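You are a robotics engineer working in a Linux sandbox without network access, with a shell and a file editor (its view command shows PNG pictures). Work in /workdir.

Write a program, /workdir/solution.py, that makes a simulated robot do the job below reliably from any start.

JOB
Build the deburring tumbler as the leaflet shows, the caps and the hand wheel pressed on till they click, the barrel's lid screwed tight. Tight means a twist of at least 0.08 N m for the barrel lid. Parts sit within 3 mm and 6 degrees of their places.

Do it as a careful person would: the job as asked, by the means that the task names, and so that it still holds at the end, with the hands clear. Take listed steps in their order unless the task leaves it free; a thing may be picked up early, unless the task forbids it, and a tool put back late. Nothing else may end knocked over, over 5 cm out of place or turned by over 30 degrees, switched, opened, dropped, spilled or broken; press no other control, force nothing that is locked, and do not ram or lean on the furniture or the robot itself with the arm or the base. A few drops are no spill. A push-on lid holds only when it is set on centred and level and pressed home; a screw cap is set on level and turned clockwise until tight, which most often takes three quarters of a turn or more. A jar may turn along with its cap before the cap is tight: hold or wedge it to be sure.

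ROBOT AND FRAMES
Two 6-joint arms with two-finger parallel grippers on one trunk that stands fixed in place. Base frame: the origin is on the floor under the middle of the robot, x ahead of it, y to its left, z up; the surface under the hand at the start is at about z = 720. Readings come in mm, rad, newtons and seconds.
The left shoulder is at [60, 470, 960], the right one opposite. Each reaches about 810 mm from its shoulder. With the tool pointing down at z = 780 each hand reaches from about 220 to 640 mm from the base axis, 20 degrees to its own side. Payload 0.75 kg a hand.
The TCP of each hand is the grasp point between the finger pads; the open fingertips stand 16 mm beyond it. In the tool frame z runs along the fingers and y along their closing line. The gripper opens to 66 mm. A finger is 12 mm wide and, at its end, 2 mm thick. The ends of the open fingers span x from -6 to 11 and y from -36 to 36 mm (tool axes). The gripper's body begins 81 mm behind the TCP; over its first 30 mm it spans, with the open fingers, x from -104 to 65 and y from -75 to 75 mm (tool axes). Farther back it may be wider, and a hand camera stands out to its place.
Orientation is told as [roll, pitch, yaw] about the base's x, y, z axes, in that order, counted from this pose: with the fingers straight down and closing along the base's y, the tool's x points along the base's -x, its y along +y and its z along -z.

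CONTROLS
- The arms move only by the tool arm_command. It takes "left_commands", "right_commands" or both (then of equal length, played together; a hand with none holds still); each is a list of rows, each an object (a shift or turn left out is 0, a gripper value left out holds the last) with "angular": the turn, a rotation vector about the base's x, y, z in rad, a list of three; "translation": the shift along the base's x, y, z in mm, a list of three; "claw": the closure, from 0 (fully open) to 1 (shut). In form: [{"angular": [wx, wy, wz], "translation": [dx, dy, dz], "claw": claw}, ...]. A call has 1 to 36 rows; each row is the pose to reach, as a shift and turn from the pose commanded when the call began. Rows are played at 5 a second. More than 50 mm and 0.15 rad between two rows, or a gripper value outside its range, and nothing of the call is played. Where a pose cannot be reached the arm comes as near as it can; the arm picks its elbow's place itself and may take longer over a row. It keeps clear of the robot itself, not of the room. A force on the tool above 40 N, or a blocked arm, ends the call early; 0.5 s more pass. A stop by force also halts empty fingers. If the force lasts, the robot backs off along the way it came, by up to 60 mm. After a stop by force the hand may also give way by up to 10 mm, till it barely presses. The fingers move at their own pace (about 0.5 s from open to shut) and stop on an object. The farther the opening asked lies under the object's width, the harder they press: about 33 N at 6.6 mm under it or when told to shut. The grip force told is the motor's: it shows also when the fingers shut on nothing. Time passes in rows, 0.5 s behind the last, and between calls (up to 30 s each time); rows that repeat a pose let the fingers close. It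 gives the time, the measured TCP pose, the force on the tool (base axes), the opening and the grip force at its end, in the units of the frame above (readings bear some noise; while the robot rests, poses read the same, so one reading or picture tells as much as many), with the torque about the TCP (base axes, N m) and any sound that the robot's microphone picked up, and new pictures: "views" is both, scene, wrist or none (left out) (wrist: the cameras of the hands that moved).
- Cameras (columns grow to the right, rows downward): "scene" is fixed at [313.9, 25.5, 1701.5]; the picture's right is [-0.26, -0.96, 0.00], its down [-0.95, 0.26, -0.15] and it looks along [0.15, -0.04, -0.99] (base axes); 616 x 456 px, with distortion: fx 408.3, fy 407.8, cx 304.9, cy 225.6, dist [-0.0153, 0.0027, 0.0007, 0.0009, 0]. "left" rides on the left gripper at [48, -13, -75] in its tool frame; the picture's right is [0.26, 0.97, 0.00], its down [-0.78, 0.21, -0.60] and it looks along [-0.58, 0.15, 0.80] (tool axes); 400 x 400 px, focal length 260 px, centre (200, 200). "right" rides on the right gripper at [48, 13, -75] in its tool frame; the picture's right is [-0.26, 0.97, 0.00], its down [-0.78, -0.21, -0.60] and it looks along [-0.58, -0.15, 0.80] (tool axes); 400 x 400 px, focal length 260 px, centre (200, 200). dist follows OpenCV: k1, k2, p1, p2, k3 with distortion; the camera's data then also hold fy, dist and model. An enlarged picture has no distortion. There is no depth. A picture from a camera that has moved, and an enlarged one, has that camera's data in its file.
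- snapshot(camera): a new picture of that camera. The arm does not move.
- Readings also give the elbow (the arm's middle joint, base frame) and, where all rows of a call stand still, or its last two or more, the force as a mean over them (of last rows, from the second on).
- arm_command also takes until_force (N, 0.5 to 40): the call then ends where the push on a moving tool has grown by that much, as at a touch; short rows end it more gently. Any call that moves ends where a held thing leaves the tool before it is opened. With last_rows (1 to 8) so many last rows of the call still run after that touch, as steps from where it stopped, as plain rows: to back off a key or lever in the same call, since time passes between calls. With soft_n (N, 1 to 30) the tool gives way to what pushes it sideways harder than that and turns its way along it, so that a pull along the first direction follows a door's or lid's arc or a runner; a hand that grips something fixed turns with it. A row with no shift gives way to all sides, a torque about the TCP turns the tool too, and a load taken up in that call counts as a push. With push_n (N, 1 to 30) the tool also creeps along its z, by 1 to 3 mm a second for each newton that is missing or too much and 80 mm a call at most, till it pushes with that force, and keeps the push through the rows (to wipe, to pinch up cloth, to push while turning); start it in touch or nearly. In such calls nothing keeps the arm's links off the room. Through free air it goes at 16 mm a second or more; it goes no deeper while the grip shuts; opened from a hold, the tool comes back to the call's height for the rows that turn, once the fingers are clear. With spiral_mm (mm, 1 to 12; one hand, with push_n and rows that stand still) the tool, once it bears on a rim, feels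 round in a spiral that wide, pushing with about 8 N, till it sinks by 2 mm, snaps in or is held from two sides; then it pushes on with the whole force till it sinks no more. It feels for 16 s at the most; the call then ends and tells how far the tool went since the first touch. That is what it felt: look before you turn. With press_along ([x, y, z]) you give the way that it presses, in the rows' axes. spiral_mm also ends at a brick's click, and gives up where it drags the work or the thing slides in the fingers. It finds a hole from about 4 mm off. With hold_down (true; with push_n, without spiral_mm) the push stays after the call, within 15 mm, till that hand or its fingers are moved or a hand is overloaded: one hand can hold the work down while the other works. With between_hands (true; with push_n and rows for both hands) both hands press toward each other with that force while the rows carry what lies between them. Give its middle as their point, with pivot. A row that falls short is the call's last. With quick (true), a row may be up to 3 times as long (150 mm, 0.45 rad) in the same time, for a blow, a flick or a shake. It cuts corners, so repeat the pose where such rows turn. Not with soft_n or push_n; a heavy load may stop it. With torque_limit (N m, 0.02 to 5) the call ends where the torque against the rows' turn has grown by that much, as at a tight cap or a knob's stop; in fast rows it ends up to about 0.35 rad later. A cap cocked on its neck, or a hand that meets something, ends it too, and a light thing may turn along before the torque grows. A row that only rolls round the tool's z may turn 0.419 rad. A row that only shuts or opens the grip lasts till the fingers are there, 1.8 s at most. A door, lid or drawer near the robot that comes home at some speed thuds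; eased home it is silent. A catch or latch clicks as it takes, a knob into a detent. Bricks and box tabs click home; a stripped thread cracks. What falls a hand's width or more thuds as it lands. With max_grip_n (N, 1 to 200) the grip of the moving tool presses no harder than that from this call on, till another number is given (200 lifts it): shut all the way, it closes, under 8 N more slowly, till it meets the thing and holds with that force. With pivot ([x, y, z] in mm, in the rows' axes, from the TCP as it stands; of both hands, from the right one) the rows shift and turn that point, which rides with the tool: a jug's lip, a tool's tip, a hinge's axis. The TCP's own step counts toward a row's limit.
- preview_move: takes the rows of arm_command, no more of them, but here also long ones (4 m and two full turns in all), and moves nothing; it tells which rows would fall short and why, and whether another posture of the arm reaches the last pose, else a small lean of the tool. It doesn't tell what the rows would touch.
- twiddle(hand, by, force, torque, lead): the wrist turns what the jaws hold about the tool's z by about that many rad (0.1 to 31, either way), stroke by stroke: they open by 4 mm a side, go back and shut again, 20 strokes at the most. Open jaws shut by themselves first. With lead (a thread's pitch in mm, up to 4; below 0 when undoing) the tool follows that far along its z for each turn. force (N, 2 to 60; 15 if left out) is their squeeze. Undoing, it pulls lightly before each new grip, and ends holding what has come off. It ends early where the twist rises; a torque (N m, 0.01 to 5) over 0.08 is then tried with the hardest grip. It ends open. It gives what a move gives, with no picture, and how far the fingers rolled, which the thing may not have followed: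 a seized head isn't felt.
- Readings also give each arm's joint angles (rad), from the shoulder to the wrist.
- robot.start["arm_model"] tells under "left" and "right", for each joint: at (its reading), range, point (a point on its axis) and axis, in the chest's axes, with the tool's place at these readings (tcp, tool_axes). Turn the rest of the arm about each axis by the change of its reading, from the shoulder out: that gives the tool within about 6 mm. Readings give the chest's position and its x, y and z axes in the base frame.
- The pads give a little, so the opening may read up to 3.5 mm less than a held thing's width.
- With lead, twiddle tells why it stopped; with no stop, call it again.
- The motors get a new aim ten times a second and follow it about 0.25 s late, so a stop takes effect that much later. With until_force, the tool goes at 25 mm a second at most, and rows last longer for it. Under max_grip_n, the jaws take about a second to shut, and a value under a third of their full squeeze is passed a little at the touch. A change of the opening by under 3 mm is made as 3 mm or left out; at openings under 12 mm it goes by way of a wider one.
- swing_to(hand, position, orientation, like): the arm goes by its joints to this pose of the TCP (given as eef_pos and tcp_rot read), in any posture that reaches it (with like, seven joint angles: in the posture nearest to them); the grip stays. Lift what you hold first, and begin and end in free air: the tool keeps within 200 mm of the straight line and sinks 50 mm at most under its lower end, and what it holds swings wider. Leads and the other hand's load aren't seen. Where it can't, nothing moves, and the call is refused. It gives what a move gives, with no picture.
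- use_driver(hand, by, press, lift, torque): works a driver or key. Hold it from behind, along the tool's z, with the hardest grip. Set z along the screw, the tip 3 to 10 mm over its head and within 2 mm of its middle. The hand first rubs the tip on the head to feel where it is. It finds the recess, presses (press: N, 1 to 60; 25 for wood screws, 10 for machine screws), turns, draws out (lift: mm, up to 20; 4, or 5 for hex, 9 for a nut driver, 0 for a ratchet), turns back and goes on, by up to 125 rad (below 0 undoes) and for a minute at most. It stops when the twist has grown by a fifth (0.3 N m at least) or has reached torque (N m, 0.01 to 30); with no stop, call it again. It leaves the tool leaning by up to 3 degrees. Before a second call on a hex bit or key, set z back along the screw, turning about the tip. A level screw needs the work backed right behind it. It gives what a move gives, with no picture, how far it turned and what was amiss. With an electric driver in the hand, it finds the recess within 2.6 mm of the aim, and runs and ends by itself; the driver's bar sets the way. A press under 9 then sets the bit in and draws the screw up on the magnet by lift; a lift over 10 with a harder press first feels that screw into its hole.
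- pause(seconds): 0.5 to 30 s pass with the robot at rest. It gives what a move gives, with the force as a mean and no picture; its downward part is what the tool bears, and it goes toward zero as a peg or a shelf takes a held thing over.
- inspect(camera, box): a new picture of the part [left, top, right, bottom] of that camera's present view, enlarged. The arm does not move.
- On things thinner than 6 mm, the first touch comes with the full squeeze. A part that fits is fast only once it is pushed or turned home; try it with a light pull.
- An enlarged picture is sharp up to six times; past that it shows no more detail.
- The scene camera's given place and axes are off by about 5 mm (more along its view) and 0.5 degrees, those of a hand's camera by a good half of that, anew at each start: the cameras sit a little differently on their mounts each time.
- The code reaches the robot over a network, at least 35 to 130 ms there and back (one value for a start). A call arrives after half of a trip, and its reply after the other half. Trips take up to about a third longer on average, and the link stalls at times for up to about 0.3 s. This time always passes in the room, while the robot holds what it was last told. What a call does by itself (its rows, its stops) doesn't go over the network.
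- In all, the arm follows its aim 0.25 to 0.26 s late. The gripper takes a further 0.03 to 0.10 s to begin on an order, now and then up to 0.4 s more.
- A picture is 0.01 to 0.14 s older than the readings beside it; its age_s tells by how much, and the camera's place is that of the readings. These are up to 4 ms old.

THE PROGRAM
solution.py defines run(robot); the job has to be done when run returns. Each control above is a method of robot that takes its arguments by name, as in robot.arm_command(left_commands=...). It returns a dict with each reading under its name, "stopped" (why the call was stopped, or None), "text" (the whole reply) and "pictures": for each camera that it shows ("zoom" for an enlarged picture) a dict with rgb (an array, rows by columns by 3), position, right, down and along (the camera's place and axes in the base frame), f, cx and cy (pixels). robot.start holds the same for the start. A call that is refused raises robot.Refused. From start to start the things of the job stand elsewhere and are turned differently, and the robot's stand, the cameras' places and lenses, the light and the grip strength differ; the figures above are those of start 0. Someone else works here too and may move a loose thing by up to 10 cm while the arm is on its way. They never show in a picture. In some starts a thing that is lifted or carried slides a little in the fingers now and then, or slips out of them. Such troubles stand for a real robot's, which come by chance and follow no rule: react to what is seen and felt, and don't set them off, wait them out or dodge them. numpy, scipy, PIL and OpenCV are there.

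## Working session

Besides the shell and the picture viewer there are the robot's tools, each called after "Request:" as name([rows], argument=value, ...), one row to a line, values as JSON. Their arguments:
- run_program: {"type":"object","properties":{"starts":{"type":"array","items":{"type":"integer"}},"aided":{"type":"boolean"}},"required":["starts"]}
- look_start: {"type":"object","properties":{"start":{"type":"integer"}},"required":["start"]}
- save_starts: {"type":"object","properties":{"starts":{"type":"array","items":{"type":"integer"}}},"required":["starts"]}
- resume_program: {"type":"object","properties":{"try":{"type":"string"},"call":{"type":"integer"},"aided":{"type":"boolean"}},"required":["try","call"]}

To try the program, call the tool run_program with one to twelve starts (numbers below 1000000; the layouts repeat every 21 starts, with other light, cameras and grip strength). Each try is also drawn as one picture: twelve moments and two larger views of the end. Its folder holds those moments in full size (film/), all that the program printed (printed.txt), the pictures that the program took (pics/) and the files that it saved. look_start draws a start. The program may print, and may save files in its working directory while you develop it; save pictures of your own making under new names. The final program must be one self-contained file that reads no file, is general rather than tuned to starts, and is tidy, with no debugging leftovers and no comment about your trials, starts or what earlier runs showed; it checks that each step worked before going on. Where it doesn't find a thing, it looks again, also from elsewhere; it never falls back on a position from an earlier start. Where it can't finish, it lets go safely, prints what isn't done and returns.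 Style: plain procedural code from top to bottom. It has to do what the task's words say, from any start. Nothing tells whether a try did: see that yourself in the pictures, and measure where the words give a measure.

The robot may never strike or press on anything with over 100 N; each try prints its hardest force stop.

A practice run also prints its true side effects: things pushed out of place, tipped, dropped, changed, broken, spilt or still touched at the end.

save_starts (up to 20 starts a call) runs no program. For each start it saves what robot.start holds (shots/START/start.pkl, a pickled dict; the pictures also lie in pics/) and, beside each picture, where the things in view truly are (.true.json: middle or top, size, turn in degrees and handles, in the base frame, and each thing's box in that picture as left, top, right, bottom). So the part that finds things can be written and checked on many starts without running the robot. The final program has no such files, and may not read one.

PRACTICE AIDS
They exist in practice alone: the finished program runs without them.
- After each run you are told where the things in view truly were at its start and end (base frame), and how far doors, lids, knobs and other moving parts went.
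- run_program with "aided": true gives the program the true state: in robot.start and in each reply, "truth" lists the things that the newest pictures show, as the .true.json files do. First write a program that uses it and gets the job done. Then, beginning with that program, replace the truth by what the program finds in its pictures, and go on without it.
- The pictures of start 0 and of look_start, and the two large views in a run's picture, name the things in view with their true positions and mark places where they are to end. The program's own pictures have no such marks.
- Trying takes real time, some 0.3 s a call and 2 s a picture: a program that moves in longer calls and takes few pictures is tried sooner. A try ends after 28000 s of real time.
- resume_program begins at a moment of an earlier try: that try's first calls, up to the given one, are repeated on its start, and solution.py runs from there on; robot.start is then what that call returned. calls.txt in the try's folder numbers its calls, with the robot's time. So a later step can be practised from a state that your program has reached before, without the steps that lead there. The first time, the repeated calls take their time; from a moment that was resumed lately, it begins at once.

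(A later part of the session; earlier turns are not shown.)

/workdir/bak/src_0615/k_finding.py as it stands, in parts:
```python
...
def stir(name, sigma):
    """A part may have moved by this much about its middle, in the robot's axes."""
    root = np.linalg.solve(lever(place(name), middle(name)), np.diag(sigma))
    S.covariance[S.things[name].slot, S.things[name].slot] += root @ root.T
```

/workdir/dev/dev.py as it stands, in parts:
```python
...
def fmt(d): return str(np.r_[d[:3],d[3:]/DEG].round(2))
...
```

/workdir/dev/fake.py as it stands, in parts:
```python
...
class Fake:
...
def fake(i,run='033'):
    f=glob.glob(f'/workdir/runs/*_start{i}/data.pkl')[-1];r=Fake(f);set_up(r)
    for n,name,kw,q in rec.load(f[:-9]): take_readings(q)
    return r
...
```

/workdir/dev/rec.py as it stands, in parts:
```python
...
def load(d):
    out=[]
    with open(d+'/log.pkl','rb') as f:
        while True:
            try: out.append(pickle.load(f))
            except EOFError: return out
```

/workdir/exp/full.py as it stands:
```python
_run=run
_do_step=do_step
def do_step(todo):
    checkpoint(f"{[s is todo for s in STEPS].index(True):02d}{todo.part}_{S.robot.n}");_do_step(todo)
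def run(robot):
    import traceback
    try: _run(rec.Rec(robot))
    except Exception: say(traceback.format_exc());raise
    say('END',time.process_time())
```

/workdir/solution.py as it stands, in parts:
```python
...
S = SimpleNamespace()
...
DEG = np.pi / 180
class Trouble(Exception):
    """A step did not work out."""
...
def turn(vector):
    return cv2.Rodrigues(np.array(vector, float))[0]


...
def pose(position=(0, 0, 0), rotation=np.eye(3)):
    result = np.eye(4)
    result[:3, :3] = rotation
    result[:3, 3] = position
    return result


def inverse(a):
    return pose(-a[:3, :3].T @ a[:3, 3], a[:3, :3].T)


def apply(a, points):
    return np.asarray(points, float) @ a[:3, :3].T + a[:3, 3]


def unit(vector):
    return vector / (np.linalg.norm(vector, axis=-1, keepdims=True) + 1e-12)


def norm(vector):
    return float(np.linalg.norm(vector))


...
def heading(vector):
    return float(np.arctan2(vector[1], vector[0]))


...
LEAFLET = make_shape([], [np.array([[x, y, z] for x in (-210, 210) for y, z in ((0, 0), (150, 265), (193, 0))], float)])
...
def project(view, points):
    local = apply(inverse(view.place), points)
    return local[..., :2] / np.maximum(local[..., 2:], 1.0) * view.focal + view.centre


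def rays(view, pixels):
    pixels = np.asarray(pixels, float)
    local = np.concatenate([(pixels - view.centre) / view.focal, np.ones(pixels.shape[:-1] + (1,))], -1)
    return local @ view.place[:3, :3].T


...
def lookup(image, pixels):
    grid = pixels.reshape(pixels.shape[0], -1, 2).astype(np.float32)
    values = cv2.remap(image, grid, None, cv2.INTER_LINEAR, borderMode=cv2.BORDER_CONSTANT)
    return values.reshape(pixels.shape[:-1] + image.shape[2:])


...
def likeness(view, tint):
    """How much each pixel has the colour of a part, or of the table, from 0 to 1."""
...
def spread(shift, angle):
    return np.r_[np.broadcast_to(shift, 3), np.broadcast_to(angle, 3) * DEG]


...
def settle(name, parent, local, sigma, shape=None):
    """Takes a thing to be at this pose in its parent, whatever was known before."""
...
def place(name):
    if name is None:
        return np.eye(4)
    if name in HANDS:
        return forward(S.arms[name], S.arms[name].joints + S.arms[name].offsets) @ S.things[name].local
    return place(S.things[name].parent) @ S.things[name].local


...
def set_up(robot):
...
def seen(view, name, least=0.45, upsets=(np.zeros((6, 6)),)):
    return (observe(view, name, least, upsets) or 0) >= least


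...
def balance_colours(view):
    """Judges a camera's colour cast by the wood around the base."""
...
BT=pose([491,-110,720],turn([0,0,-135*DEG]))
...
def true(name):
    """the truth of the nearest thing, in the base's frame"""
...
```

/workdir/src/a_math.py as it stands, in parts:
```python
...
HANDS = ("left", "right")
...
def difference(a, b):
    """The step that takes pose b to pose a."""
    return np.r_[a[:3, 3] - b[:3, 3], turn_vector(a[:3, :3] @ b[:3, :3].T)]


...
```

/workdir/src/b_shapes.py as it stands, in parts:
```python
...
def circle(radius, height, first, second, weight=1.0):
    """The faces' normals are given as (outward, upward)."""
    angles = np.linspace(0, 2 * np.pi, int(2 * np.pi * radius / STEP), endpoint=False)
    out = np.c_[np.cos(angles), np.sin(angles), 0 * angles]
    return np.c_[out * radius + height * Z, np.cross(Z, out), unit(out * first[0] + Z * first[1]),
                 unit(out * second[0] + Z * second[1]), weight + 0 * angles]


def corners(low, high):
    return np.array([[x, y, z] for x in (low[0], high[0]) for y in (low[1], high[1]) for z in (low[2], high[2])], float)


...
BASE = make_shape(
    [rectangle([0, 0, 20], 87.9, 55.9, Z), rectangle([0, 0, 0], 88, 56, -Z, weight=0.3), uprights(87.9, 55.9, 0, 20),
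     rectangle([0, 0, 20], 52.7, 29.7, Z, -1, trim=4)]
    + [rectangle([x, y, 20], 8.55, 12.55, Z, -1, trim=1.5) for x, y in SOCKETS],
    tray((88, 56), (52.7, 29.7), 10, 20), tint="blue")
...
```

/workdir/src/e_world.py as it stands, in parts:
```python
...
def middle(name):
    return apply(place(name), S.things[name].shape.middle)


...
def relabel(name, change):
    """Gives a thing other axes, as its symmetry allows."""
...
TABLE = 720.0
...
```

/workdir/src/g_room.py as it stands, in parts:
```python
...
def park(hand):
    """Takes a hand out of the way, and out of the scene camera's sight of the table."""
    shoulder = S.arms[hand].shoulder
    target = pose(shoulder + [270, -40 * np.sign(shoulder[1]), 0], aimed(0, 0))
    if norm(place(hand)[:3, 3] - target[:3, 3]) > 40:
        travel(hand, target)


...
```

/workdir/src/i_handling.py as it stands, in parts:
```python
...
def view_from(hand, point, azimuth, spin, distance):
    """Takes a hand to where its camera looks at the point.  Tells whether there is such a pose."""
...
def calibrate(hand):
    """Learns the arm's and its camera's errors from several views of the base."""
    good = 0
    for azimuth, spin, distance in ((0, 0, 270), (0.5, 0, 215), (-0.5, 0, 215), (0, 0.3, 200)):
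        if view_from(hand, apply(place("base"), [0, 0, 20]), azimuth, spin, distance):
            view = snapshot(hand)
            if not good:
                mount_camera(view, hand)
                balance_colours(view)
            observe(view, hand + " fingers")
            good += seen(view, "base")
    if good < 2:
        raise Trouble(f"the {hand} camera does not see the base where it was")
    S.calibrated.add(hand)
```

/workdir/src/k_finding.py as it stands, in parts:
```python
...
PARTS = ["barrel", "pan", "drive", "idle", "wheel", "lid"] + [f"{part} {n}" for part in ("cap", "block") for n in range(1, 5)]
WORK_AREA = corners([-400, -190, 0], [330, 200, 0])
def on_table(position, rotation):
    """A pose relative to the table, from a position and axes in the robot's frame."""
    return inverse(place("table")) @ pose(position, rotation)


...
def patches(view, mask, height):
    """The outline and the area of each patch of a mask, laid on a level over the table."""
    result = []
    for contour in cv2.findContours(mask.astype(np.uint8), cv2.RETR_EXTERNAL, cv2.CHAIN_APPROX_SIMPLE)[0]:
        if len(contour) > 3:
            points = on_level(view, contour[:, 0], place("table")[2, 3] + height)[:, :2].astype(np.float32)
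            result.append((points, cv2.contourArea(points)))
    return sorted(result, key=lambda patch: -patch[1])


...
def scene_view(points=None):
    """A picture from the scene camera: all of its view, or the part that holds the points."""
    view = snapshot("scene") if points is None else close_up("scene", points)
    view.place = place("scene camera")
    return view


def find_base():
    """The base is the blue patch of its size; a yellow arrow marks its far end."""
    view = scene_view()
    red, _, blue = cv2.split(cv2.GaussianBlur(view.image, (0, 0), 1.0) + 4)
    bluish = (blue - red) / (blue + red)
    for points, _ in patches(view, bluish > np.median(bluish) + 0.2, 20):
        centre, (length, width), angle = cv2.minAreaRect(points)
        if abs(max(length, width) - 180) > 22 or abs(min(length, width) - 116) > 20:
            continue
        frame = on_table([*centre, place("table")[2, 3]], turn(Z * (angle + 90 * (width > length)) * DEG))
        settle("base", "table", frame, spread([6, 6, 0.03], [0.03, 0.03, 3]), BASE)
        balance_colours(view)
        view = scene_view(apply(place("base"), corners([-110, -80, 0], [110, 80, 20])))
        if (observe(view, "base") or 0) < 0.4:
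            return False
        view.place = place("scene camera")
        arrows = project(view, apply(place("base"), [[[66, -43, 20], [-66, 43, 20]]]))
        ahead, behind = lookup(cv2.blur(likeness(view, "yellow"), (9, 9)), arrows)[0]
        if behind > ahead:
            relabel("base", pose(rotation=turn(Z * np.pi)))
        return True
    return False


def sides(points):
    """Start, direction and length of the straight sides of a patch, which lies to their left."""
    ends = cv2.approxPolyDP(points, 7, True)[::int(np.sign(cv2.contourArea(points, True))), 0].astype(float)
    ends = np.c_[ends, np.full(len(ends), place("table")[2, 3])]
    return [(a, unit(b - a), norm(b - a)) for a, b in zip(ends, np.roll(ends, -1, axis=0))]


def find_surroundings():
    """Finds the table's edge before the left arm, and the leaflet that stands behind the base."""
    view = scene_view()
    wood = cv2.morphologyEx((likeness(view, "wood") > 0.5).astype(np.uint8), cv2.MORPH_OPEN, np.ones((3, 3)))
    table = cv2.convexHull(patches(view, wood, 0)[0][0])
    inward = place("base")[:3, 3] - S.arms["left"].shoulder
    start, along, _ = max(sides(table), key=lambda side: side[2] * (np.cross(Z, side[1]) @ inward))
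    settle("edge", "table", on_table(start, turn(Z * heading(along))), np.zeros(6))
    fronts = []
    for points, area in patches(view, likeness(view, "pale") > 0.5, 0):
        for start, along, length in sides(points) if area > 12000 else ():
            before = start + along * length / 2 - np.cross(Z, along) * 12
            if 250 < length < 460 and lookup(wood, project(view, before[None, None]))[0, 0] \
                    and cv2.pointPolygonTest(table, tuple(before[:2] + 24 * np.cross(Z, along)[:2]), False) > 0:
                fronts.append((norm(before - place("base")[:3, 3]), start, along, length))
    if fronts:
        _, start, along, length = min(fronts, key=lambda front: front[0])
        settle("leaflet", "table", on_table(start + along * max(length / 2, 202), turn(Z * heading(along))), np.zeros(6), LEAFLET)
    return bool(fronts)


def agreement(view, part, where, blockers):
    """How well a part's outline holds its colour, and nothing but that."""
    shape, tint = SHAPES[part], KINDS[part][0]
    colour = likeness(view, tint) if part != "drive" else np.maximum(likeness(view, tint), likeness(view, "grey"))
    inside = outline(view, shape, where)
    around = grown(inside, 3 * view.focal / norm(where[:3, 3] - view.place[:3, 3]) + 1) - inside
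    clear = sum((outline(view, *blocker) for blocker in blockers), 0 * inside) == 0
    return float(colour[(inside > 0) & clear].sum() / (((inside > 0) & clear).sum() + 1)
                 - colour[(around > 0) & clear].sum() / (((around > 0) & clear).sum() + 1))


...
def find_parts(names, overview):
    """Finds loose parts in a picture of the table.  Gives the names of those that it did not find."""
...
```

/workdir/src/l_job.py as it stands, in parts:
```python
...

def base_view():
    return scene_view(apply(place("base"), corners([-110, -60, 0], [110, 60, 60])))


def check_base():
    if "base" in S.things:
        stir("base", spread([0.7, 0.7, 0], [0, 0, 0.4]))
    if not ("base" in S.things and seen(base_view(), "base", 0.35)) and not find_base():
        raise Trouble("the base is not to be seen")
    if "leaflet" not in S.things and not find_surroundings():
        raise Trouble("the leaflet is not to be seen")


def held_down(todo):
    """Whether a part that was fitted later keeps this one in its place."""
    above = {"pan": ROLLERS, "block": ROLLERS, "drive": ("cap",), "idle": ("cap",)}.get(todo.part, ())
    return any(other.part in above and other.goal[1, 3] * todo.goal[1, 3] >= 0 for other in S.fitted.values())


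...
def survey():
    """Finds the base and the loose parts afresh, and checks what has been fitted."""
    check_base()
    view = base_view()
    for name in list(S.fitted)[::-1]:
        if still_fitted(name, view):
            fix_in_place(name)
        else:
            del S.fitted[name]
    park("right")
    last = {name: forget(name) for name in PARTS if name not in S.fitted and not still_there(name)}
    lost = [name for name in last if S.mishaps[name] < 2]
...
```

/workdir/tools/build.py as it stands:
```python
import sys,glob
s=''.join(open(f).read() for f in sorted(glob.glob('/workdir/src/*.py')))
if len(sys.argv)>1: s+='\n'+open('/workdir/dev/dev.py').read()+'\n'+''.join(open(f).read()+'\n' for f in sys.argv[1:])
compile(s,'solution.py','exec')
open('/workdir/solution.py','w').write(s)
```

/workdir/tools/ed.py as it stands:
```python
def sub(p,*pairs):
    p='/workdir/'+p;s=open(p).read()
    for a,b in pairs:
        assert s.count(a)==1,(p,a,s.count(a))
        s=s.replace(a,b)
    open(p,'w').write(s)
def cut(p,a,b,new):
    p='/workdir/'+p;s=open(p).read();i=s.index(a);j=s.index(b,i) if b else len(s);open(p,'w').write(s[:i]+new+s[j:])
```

```bash
cd /workdir && cat dev/fake.py tools/det.py; grep -n -A6 "^LEAFLET\|^REST " src/b_shapes.py | head -20; cat > /tmp/t.py <<'E'
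exec(open('/workdir/solution.py').read())
observe=_observe
import fake
im=Image.new('RGB',(616*3,456*4))
for k,n in enumerate((43,47,58,79)):
    st_=pickle.load(open(f'/workdir/shots/{n}/start.pkl','rb'));r=fake.Fake(st_) if 0 else None
    set_up(SimpleNamespace(start=st_))
    im.paste(Image.fromarray(st_['pictures']['scene']['rgb']),(0,456*k))
    v=S.lenses['scene'];v.place=place('scene camera')
    settle('base','table',pose([491,-110,0],turn(Z*-135*DEG)),spread(1,1),BASE);balance_colours(v)
    for j,t in enumerate(('wood','pale')): im.paste(Image.fromarray((255*likeness(v,t)).astype('uint8')),(616*(j+1),456*k))
im.resize((1386,1368)).save('v/a.jpg',quality=85)
E
python3 /tmp/t.py
```

```text
"""offline robot whose scene camera is a stored mosaic"""
exec(open('/workdir/dev/load.py').read())
class Fake:
        d=pickle.load(open(path,'rb'));s.d=d;s.start=d['start'];s.n=0;s.pics=0
        f=d['full'];s.k=k=5;H,W=f['rgb'].shape[:2];s.F=f['f']*k;s.C=(np.array([f['cx'],f['cy']])+.5)*k-.5
        K=np.array([[f['f'],0,f['cx']],[0,f.get('fy',f['f']),f['cy']],[0,0,1]]);s.K=np.array([[s.F,0,s.C[0]],[0,s.F,s.C[1]],[0,0,1]])
        m=cv2.initUndistortRectifyMap(K,np.array(f['dist'] if f.get('dist') is not None else [0]*5,float),None,s.K,(W*k,H*k),cv2.CV_32FC1)
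        s.M=cv2.remap(f['rgb'],*m,cv2.INTER_LINEAR);s.A=np.c_[f['right'],f['down'],f['along']]
        for t in d['tiles']:
            Kt=np.array([[t['f'],0,t['cx']],[0,t['f'],t['cy']],[0,0,1]]);At=np.c_[t['right'],t['down'],t['along']]
            Hm=s.K@s.A.T@At@np.linalg.inv(Kt)
            w=cv2.warpPerspective(t['rgb'],Hm,(W*k,H*k),flags=cv2.INTER_CUBIC);mk=cv2.warpPerspective(np.full(t['rgb'].shape[:2],255,np.uint8),Hm,(W*k,H*k))
            mk=cv2.erode(mk,np.ones((7,7)))==255;s.M[mk]=w[mk]
    def snapshot(s,camera): s.pics+=1;return dict(s.d['reply'],pictures={'scene':s.d['full']})
    def inspect(s,camera,box):
        s.pics+=1;f=s.d['full'];H,W=f['rgb'].shape[:2];z=min(W/(box[2]-box[0]),H/(box[3]-box[1]))
        F=f['f']*z;c=(np.array([f['cx'],f['cy']])-box[:2]+.5)*z-.5;K=np.array([[F,0,c[0]],[0,F,c[1]],[0,0,1]])
        M=cv2.GaussianBlur(s.M,(0,0),.4*s.k/z) if z<4 else s.M
        return dict(pictures={'zoom':dict(rgb=cv2.warpPerspective(M,K@np.linalg.inv(s.K),(W,H)),f=F,cx=c[0],cy=c[1],position=f['position'],right=f['right'],down=f['down'],along=f['along'])})
def fake(i,run='033'):
    f=glob.glob(f'/workdir/runs/*_start{i}/data.pkl')[-1];r=Fake(f);set_up(r)
    for n,name,kw,q in rec.load(f[:-9]): take_readings(q)
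    return r
cv2.setNumThreads(1)
exec(open('/workdir/dev/fake.py').read())
TR=pickle.load(open('/workdir/truth0.pkl','rb'))
V='-v' in sys.argv
_say=say
def say(*a):
    if V and 'obs' not in a[0]: _say(*a)
kinds={'chip pan':'pan','bearing block':'block','drive roller':'drive','idle roller':'idle','tumbler barrel':'barrel','bearing cap':'cap','hand wheel':'wheel','barrel lid':'lid'}
ims=[]
for i in [int(a) for a in sys.argv[1:] if a!='-v']:
    r=fake(i);t0=time.time()
    ok=find_base(),find_surroundings();miss=find_parts(PARTS,scene_view(apply(place('base'),WORK_AREA)))
    B=inverse(place('base'));out=[]
    for n in PARTS:
        if n in miss: continue
        c=apply(B,middle(n));t=min([t for t in TR[i] if kinds.get(t['name'])==kind(n)],key=lambda t:norm(apply(inverse(BT),t['centre'])-c))
        e=c-apply(inverse(BT),t['centre']);T=B@place(n)
        dy=0 if kind(n) in ROUND else wrap(heading(T[:3,2] if n in('drive','idle') else T[:3,0])/DEG-(t['yaw']+135)-(90 if n in('drive','idle') else 0),180)
        if norm(e)>2 or abs(dy)>2.5 or n in ROLLERS: out.append(f'{n} {e.round(1)} {dy:.0f}')
    E=B@place('edge');L=B@place('leaflet') if ok[1] else np.eye(4);lt=[t for t in TR[i] if t['name']=='leaflet' and t['size'][0]>400]
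    print(i,ok,miss,fmt(difference(place('base'),BT))[:60],'edge %.1f %.1f'%(-apply(inverse(E),[0,0,0])[1],heading(E[:3,0])/DEG),'leaf',L[:2,3].round(),round(heading(L[:3,0])/DEG,1),lt and (apply(inverse(BT),lt[0]['centre'])[:2]-[0,96.5]).round(),out,f'{time.time()-t0:.0f}s',r.pics)
138:REST = make_shape([], [corners([x - 5, -45, 0], [x + 5, 45, 22]) for x in (-57, 57)] + [corners([-62, -45, 0], [62, 45, 3])])
139-TRUNK = make_shape([], [corners([-150, -560, -400], [177, 560, -130])])
140:LEAFLET = make_shape([], [np.array([[x, y, z] for x in (-210, 210) for y, z in ((0, 0), (150, 265), (193, 0))], float)])
141-SHAPES = {"base": BASE, "pan": pan_shape(), "block": block_shape(), "drive": roller_shape(103),
142-          "idle": roller_shape(81), "cap": cap_shape(), "wheel": wheel_shape(), "barrel": barrel_shape(),
143-          "lid": lid_shape()}
```

View /workdir/v/a.jpg

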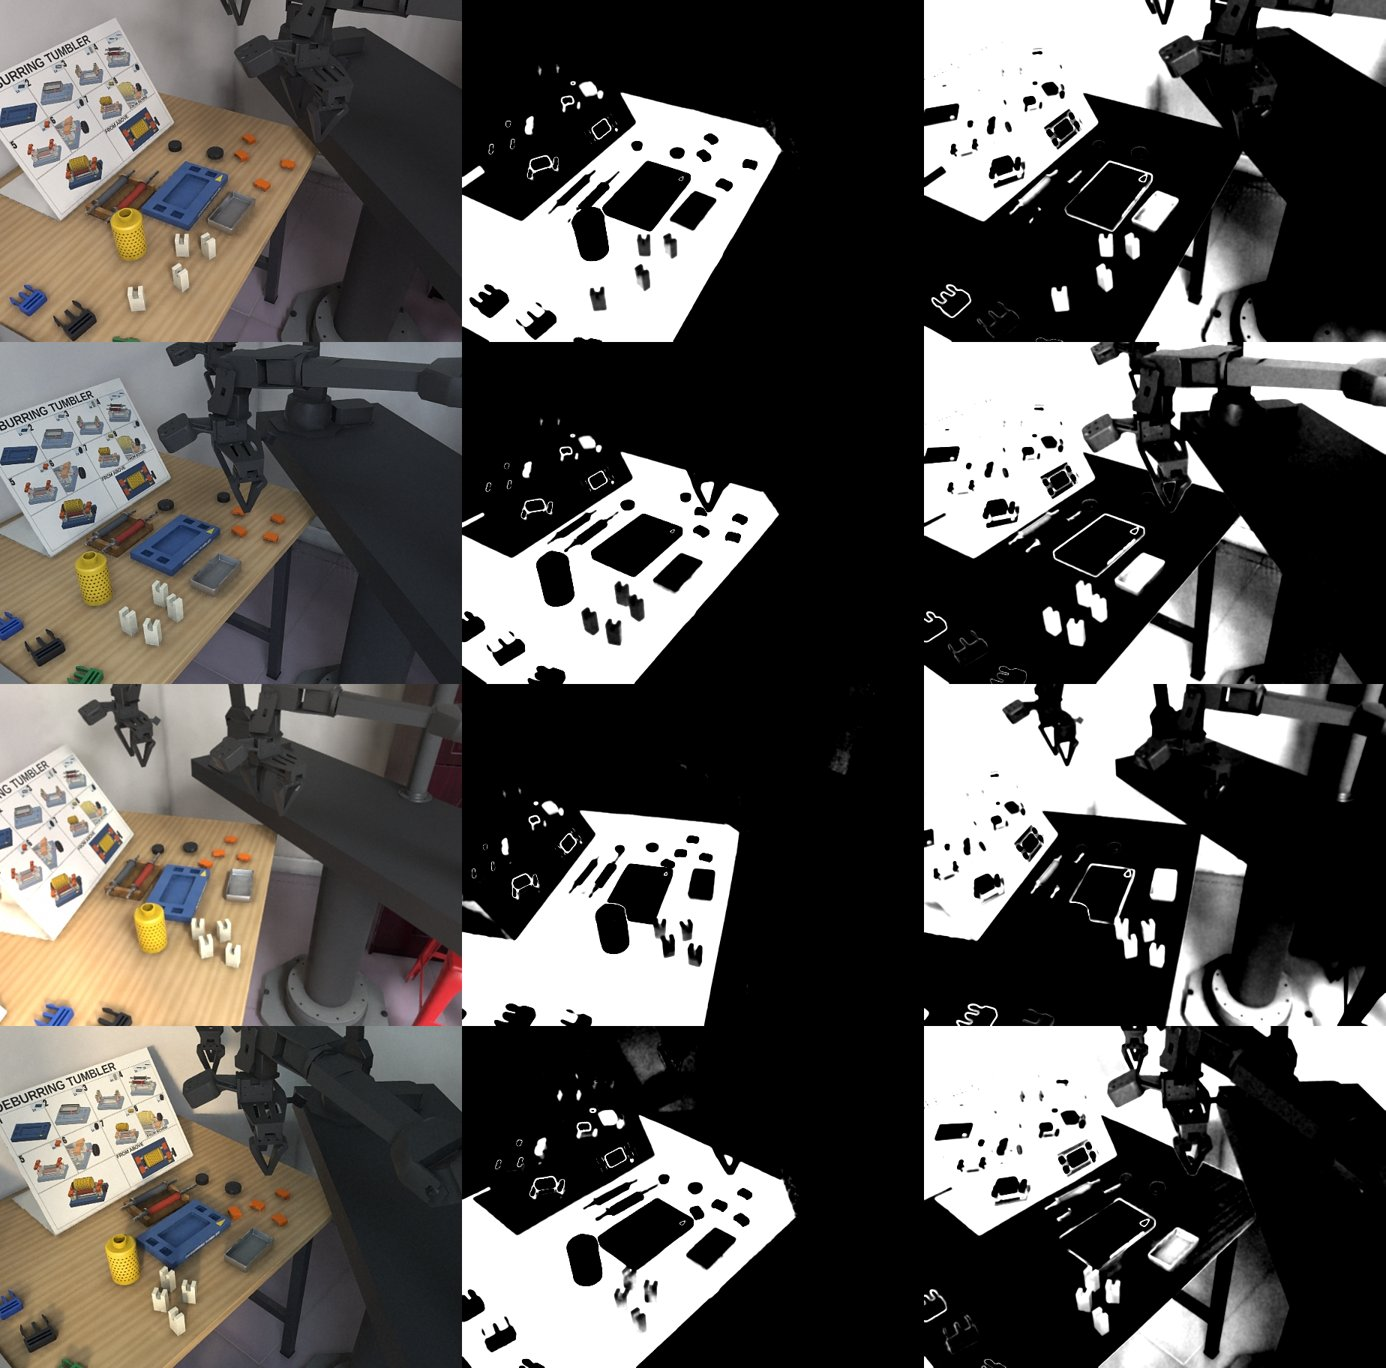

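```bash
cd /workdir && python3 - <<'E'
exec(open('/workdir/tools/ed.py').read())
sub('src/k_finding.py',('''    """The outline and the area of each patch of a mask, laid on a level over the table."""
    result = []
    for contour in cv2.findContours(mask.astype(np.uint8), cv2''','''    """The outline and the area of each patch of a mask, laid on a level over the table.  What is far off is left out."""
    result, steep = [], unit(rays(view, np.indices(mask.shape)[::-1].transpose(1, 2, 0)))[..., 2] < -0.3
    for contour in cv2.findContours((mask * steep).astype(np.uint8), cv2'''))
cut('src/k_finding.py','def find_surroundings(','def agreement(','''def find_edge(view):
    """Finds the table's edge before the left arm."""
    wood = cv2.morphologyEx((likeness(view, "wood") > 0.5).astype(np.uint8), cv2.MORPH_OPEN, np.ones((3, 3)))
    table = cv2.convexHull(patches(view, wood, 0)[0][0])
    inward = place("base")[:3, 3] - S.arms["left"].shoulder
    start, along, _ = max(sides(table), key=lambda side: side[2] * (np.cross(Z, side[1]) @ inward))
    settle("edge", "table", on_table(start, turn(Z * heading(along))), np.zeros(6))


def find_leaflet(view, shortest):
    """Finds the leaflet by its foot: the nearest long side of a pale patch behind the base, with wood before it."""
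    view.place, fronts = place(view.camera + " camera"), []
    for points, area in patches(view, likeness(view, "pale") > 0.5, 0):
        for start, along, length in sides(points) if area > 12000 else ():
            before = start + along * length * np.array([[0.25], [0.5], [0.75]]) - np.cross(Z, along) * 12
            behind = np.cross(Z, along) @ (start - place("base")[:3, 3])
            if shortest < length < 460 and 70 < behind < 330 and along @ place("edge")[:3, 0] > 0.8 \\
                    and lookup(likeness(view, "wood"), project(view, before[None])).max() > 0.5:
                fronts.append((norm(before[1] - place("base")[:3, 3]), start, along, length))
    if fronts:
        _, start, along, length = min(fronts, key=lambda front: front[0])
        settle("leaflet", "table", on_table(start + along * max(length / 2, 202), turn(Z * heading(along))), np.zeros(6), LEAFLET)
    return bool(fronts)


def find_surroundings():
    view = scene_view()
    find_edge(view)
    find_leaflet(view, 250)


''')
sub('src/l_job.py',('''    if "leaflet" not in S.things and not find_surroundings():
        raise Trouble("the leaflet is not to be seen")
''','''    if not S.calibrated:
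        find_surroundings()
'''))
sub('src/i_handling.py',('''            good += seen(view, "base")
''','''            good += seen(view, "base")
            if good and "leaflet" not in S.things:
                find_leaflet(view, 120)
'''))
E
python3 tools/build.py exp/full.py; cat > dev/fake0.py <<'E'
exec(open('/workdir/solution.py').read())
cv2.setNumThreads(1);observe=_observe
def say(*a): pass
class Fake0:
    def __init__(s,n):
        s.start=pickle.load(open(f'/workdir/shots/{n}/start.pkl','rb'));s.n=0
        s.truth=json.load(open(f'/workdir/shots/{n}/pics/000_scene.true.json'))
        f=s.f=s.start['pictures']['scene'];K=np.array([[f['f'],0,f['cx']],[0,f.get('fy',f['f']),f['cy']],[0,0,1]]);s.K=np.array([[f['f'],0,f['cx']],[0,f['f'],f['cy']],[0,0,1]])
        s.M=cv2.undistort(f['rgb'],K,np.array(f['dist'],float),None,s.K) if f.get('dist') is not None else f['rgb']
    def snapshot(s,camera): return s.start
    def inspect(s,camera,box):
        f=s.f;H,W=f['rgb'].shape[:2];z=min(W/(box[2]-box[0]),H/(box[3]-box[1]))
        F=f['f']*z;c=(np.array([f['cx'],f['cy']])-box[:2]+.5)*z-.5;K=np.array([[F,0,c[0]],[0,F,c[1]],[0,0,1]])
        return dict(pictures={'zoom':dict(rgb=cv2.warpPerspective(s.M,K@np.linalg.inv(s.K),(W,H),flags=cv2.INTER_CUBIC),f=F,cx=c[0],cy=c[1],position=f['position'],right=f['right'],down=f['down'],along=f['along'])})
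ALL=sorted(int(p.split('/')[-2]) for p in glob.glob('/workdir/shots/*/start.pkl'))
E
cat > /tmp/t.py <<'E'
exec(open('/workdir/dev/fake0.py').read())
rows=[]
for n in ALL:
    r=Fake0(n);set_up(r);ok=find_base()
    if 'base' not in S.things: print(n,'no base');continue
    find_surroundings();B=inverse(place('base'));E=B@place('edge')
    e=(-apply(inverse(E),[0,0,0])[1],heading(E[:3,0])/DEG)
    tr=r.truth if isinstance(r.truth,list) else r.truth.get('things')
    lt=[t for t in tr if t['name']=='leaflet' and t['size'][0]>400]
    if 'leaflet' not in S.things: print(n,ok,'no leaflet',e);continue
    L=B@place('leaflet');l=np.r_[L[:2,3],heading(L[:3,0])/DEG]
    d=l-np.r_[apply(inverse(BT),lt[0]['centre'])[:2]-[0,96.5],lt[0]['yaw']+135] if lt else np.zeros(3)
    if not ok or abs(e[0]+200)>12 or abs(e[1])>2 or abs(d[0])>25 or abs(d[1])>10 or abs(d[2])>3 or n in(43,47,58,79) or not 170<l[1]<235: print(n,ok,np.round(e,1),l.round(1),d.round(1))
print(len(ALL))
E
python3 /tmp/t.py 2>&1 | tail -30
```

```text
5 no base
11 no base
14 no base
43 True [-202.6    0.5] [ 26.4 191.8  -2.5] [-4.7  5.4 -0.5]
47 True [-209.6    0.3] [ 40.6 208.3   1.8] [0. 0. 0.]
51 True [-204.1   -0.2] [ -2.7 200.   -0.6] [31.9  1.6  0.4]
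54 True [-216.4   -1.3] [ 14.8 205.   -1.6] [0. 0. 0.]
58 True [-202.6  179.8] [ -31.1 -208.  -179.9] [ -51.6 -414.8 -179.9]
79 True [-209.3    0.4] [ 13.1 208.7  -1.5] [0. 0. 0.]
85 True no leaflet (np.float64(-200.0900924147196), -0.054185017113672525)
110 no base
163 no base
165 True no leaflet (np.float64(-201.51803599561342), -0.3060544356611717)
120
```

```bash
cd /workdir && cat > /tmp/t.py <<'E'
exec(open('/workdir/dev/fake0.py').read())
im=Image.new('RGB',(616*3,456*3))
for k,n in enumerate((5,11,14,110,163,85,165)):
    r=Fake0(n);im.paste(Image.fromarray(r.f['rgb']),(616*(k%3),456*(k//3)))
    if n in (85,165):
        set_up(r);find_base();v=scene_view()
        im.paste(Image.fromarray((255*likeness(v,'pale')).astype('uint8')),(616*((k+2)%3),456*2))
im.resize((1386,1026)).save('v/a.jpg',quality=85)
E
python3 /tmp/t.py
```

```text
(no output)
```

View /workdir/v/a.jpg

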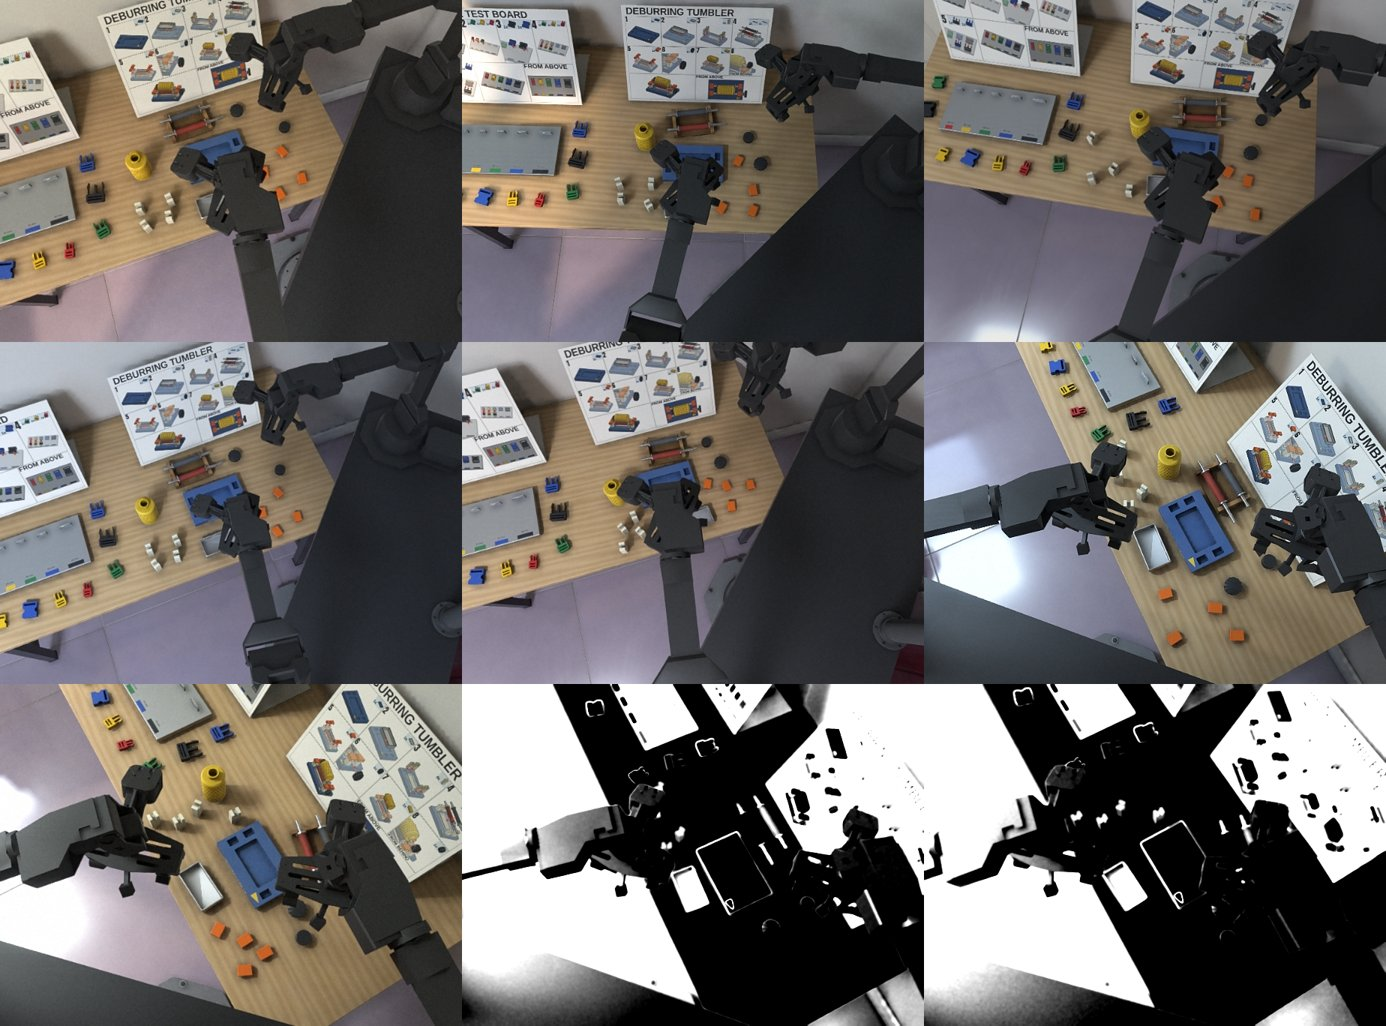

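```bash
cd /workdir && python3 - <<'E'
exec(open('/workdir/tools/ed.py').read())
cut('src/k_finding.py','def find_base(','def sides(','''def arrow_at(view, spot):
    """How much a spot on the base looks like its arrow: yellow, with blue all round."""
    view.place = place(view.camera + " camera")
    middle_ring, outer_ring = (project(view, apply(place("base"), circle(radius, 20, (1, 0), (0, 1))[None, :, :3] + spot))
                               for radius in (2, 12))
    warm = 1 - lookup(likeness(view, "blue"), middle_ring) - lookup(likeness(view, "grey"), middle_ring)
    return max(warm.mean(), 0) * lookup(likeness(view, "blue"), outer_ring).mean() ** 2


def find_base(view):
    """The base is the blue patch of its size.  An arrow marks its front side, which else is taken to face the robot."""
    view.place = place(view.camera + " camera")
    red, _, blue = cv2.split(cv2.GaussianBlur(view.image, (0, 0), 1.0) + 4)
    bluish = (blue - red) / (blue + red)
    for points, _ in patches(view, bluish > np.median(bluish) + 0.2, 20):
        centre, (length, width), angle = cv2.minAreaRect(points)
        if abs(max(length, width) - 180) > 22 or abs(min(length, width) - 116) > 20:
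            continue
        frame = on_table([*centre, place("table")[2, 3]], turn(Z * (angle + 90 * (width > length)) * DEG))
        settle("base", "table", frame, spread([6, 6, 0.03], [0.03, 0.03, 3]), BASE)
        balance_colours(view)
        if view.camera == "scene":
            view = scene_view(apply(place("base"), corners([-110, -80, 0], [110, 80, 20])))
        if not seen(view, "base", 0.4):
            return False
        facing = place("base")[:3, 1] @ unit(place("base")[:3, 3] - S.arms["left"].shoulder)
        if arrow_at(view, [-66, 43, 0]) > arrow_at(view, [66, -43, 0]) + 0.25 * facing:
            relabel("base", pose(rotation=turn(Z * np.pi)))
        return True
    return False


def seek_base():
    """Looks for the base with the scene camera, and failing that with each hand's."""
    if find_base(scene_view()):
        return
    for hand, side in zip(HANDS, (0, -150)):
        found = view_from(hand, np.array([480, side, TABLE]), 0, 0, 320) and find_base(snapshot(hand))
        park(hand)
        if found:
            if hand not in S.calibrated:
                stir("base", spread([12, 12, 0], [0, 0, 2]))
            balance_colours(scene_view())
            observe(base_view(), "base")
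            return
    raise Trouble("the base is not to be seen")


''')
sub('src/k_finding.py',('def arrow_at(','''def base_view():
    return scene_view(apply(place("base"), corners([-110, -60, 0], [110, 60, 60])))


def arrow_at('''),('view = scene_view(apply(place("base"), corners([-110, -80, 0], [110, 80, 20])))','view = base_view()'))
cut('src/l_job.py','def base_view(','def held_down(','''def check_base():
    if "base" in S.things:
        stir("base", spread([0.7, 0.7, 0], [0, 0, 0.4]))
    if not ("base" in S.things and seen(base_view(), "base", 0.35)):
        seek_base()
    if not S.calibrated:
        find_surroundings()


''')
E
python3 tools/build.py exp/full.py; cat > /tmp/t.py <<'E'
exec(open('/workdir/dev/fake0.py').read())
A=[]
for n in ALL:
    r=Fake0(n);set_up(r);ok=find_base(scene_view())
    if not ok: print(n,'no base');continue
    v=base_view();a=arrow_at(v,[66,-43,0]),arrow_at(v,[-66,43,0]);A.append(a);d=difference(place('base'),BT)
    if a[0]<.4 or a[1]>.1 or abs(d[5])>.05: print(n,np.round(a,2),fmt(d))
    if n in(43,47,58,79):
        find_surroundings();miss=find_parts(PARTS,scene_view(apply(place('base'),WORK_AREA)));B=inverse(place('base'));out=[]
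        tr=r.truth if isinstance(r.truth,list) else r.truth.get('things')
        for p in PARTS:
            if p not in miss:
                c=apply(B,middle(p));e=min((c-apply(inverse(BT),t['centre']) for t in tr),key=norm)
                if norm(e)>3: out.append(f'{p} {e.round()}')
        print(n,'miss',miss,out,(B@place('leaflet'))[:2,3].round())
print(np.percentile(A,[0,5,50,95,100],axis=0).T)
E
python3 /tmp/t.py 2>&1 | tail -30
```

```text
0 [0.36 0.  ] [-6.32 -0.   -0.36  0.    0.   -0.46]
3 [0.39 0.  ] [  5.32 -13.89   0.15  -0.     0.     0.32]
5 no base
11 no base
14 no base
19 [0.34 0.  ] [-3.74 -0.8   0.07  0.    0.   -0.41]
43 miss ['barrel', 'drive'] [] [ 26. 192.]
47 miss ['barrel', 'pan', 'drive', 'lid', 'cap 4', 'block 3', 'block 4'] [] [ 40. 208.]
51 [0.27 0.  ] [ 0.27 -5.66  0.15  0.    0.   -0.39]
52 [0.33 0.  ] [ 2.   -0.54  0.32  0.    0.   -0.41]
58 miss ['barrel', 'drive', 'idle', 'lid', 'cap 2', 'cap 3', 'cap 4', 'block 3', 'block 4'] [] [ 31. 208.]
65 [0.34 0.  ] [ 0.66  1.26 -0.05  0.   -0.    0.42]
67 [0.32 0.  ] [ 7.62  6.92 -0.2   0.   -0.   -0.02]
79 miss ['barrel', 'pan', 'drive', 'block 4'] ['block 3 [-265.  -19.  -26.]'] [ 13. 209.]
110 no base
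115 [0.4 0. ] [ 2.23 -1.35 -0.05  0.    0.    0.01]
122 [0.38 0.  ] [-3.64 -4.8  -0.11 -0.   -0.    0.18]
163 no base
[[0.27 0.37 0.54 0.65 0.7 ]
 [0.   0.   0.   0.   0.05]]
```

```bash
cd /workdir && ls && wc -l src/*.py && cat tools/build.py && cat exp/full.py && cat exp/rep.py
```

```text
bak
calib.pkl
dev
exp
pics
runs
shots
solution.py
src
start0
tools
truth0.pkl
v
    87 src/a_math.py
   143 src/b_shapes.py
   223 src/c_vision.py
    88 src/d_arms.py
   234 src/e_world.py
   177 src/f_motion.py
   106 src/g_room.py
   233 src/h_planning.py
   219 src/i_handling.py
   335 src/j_fitting.py
   347 src/k_finding.py
   234 src/l_job.py
  2426 total
import sys,glob
s=''.join(open(f).read() for f in sorted(glob.glob('/workdir/src/*.py')))
if len(sys.argv)>1: s+='\n'+open('/workdir/dev/dev.py').read()+'\n'+''.join(open(f).read()+'\n' for f in sys.argv[1:])
compile(s,'solution.py','exec')
open('/workdir/solution.py','w').write(s)
_run=run
_do_step=do_step
def do_step(todo):
    checkpoint(f"{[s is todo for s in STEPS].index(True):02d}{todo.part}_{S.robot.n}");_do_step(todo)
def run(robot):
    import traceback
    try: _run(rec.Rec(robot))
    except Exception: say(traceback.format_exc());raise
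    say('END',time.process_time())
class Again(Exception): pass
_poise=poise
def poise(name,goal,shift,*a,**k):
    if kind(name)=='cap' and shift[2]==3.5 and S.reps>0: raise Again()
    _poise(name,goal,shift,*a,**k)
_fit_held=fit_held
def fit_held(todo,name,goal):
    if todo.part in('block',):
        for S.reps in (2,1):
            try: ok=todo.fit(name,goal)
            except Again: ok=True
            if not ok: say('FIT FAILED',name)
            relax('right');move('right',shifted(place('right'),Z*18));shake(name, spread([0.7, 0.1, 0.7], [0.2, 5, 0.2]))
        S.reps=0
    _fit_held(todo,name,goal)
S.reps=0
```

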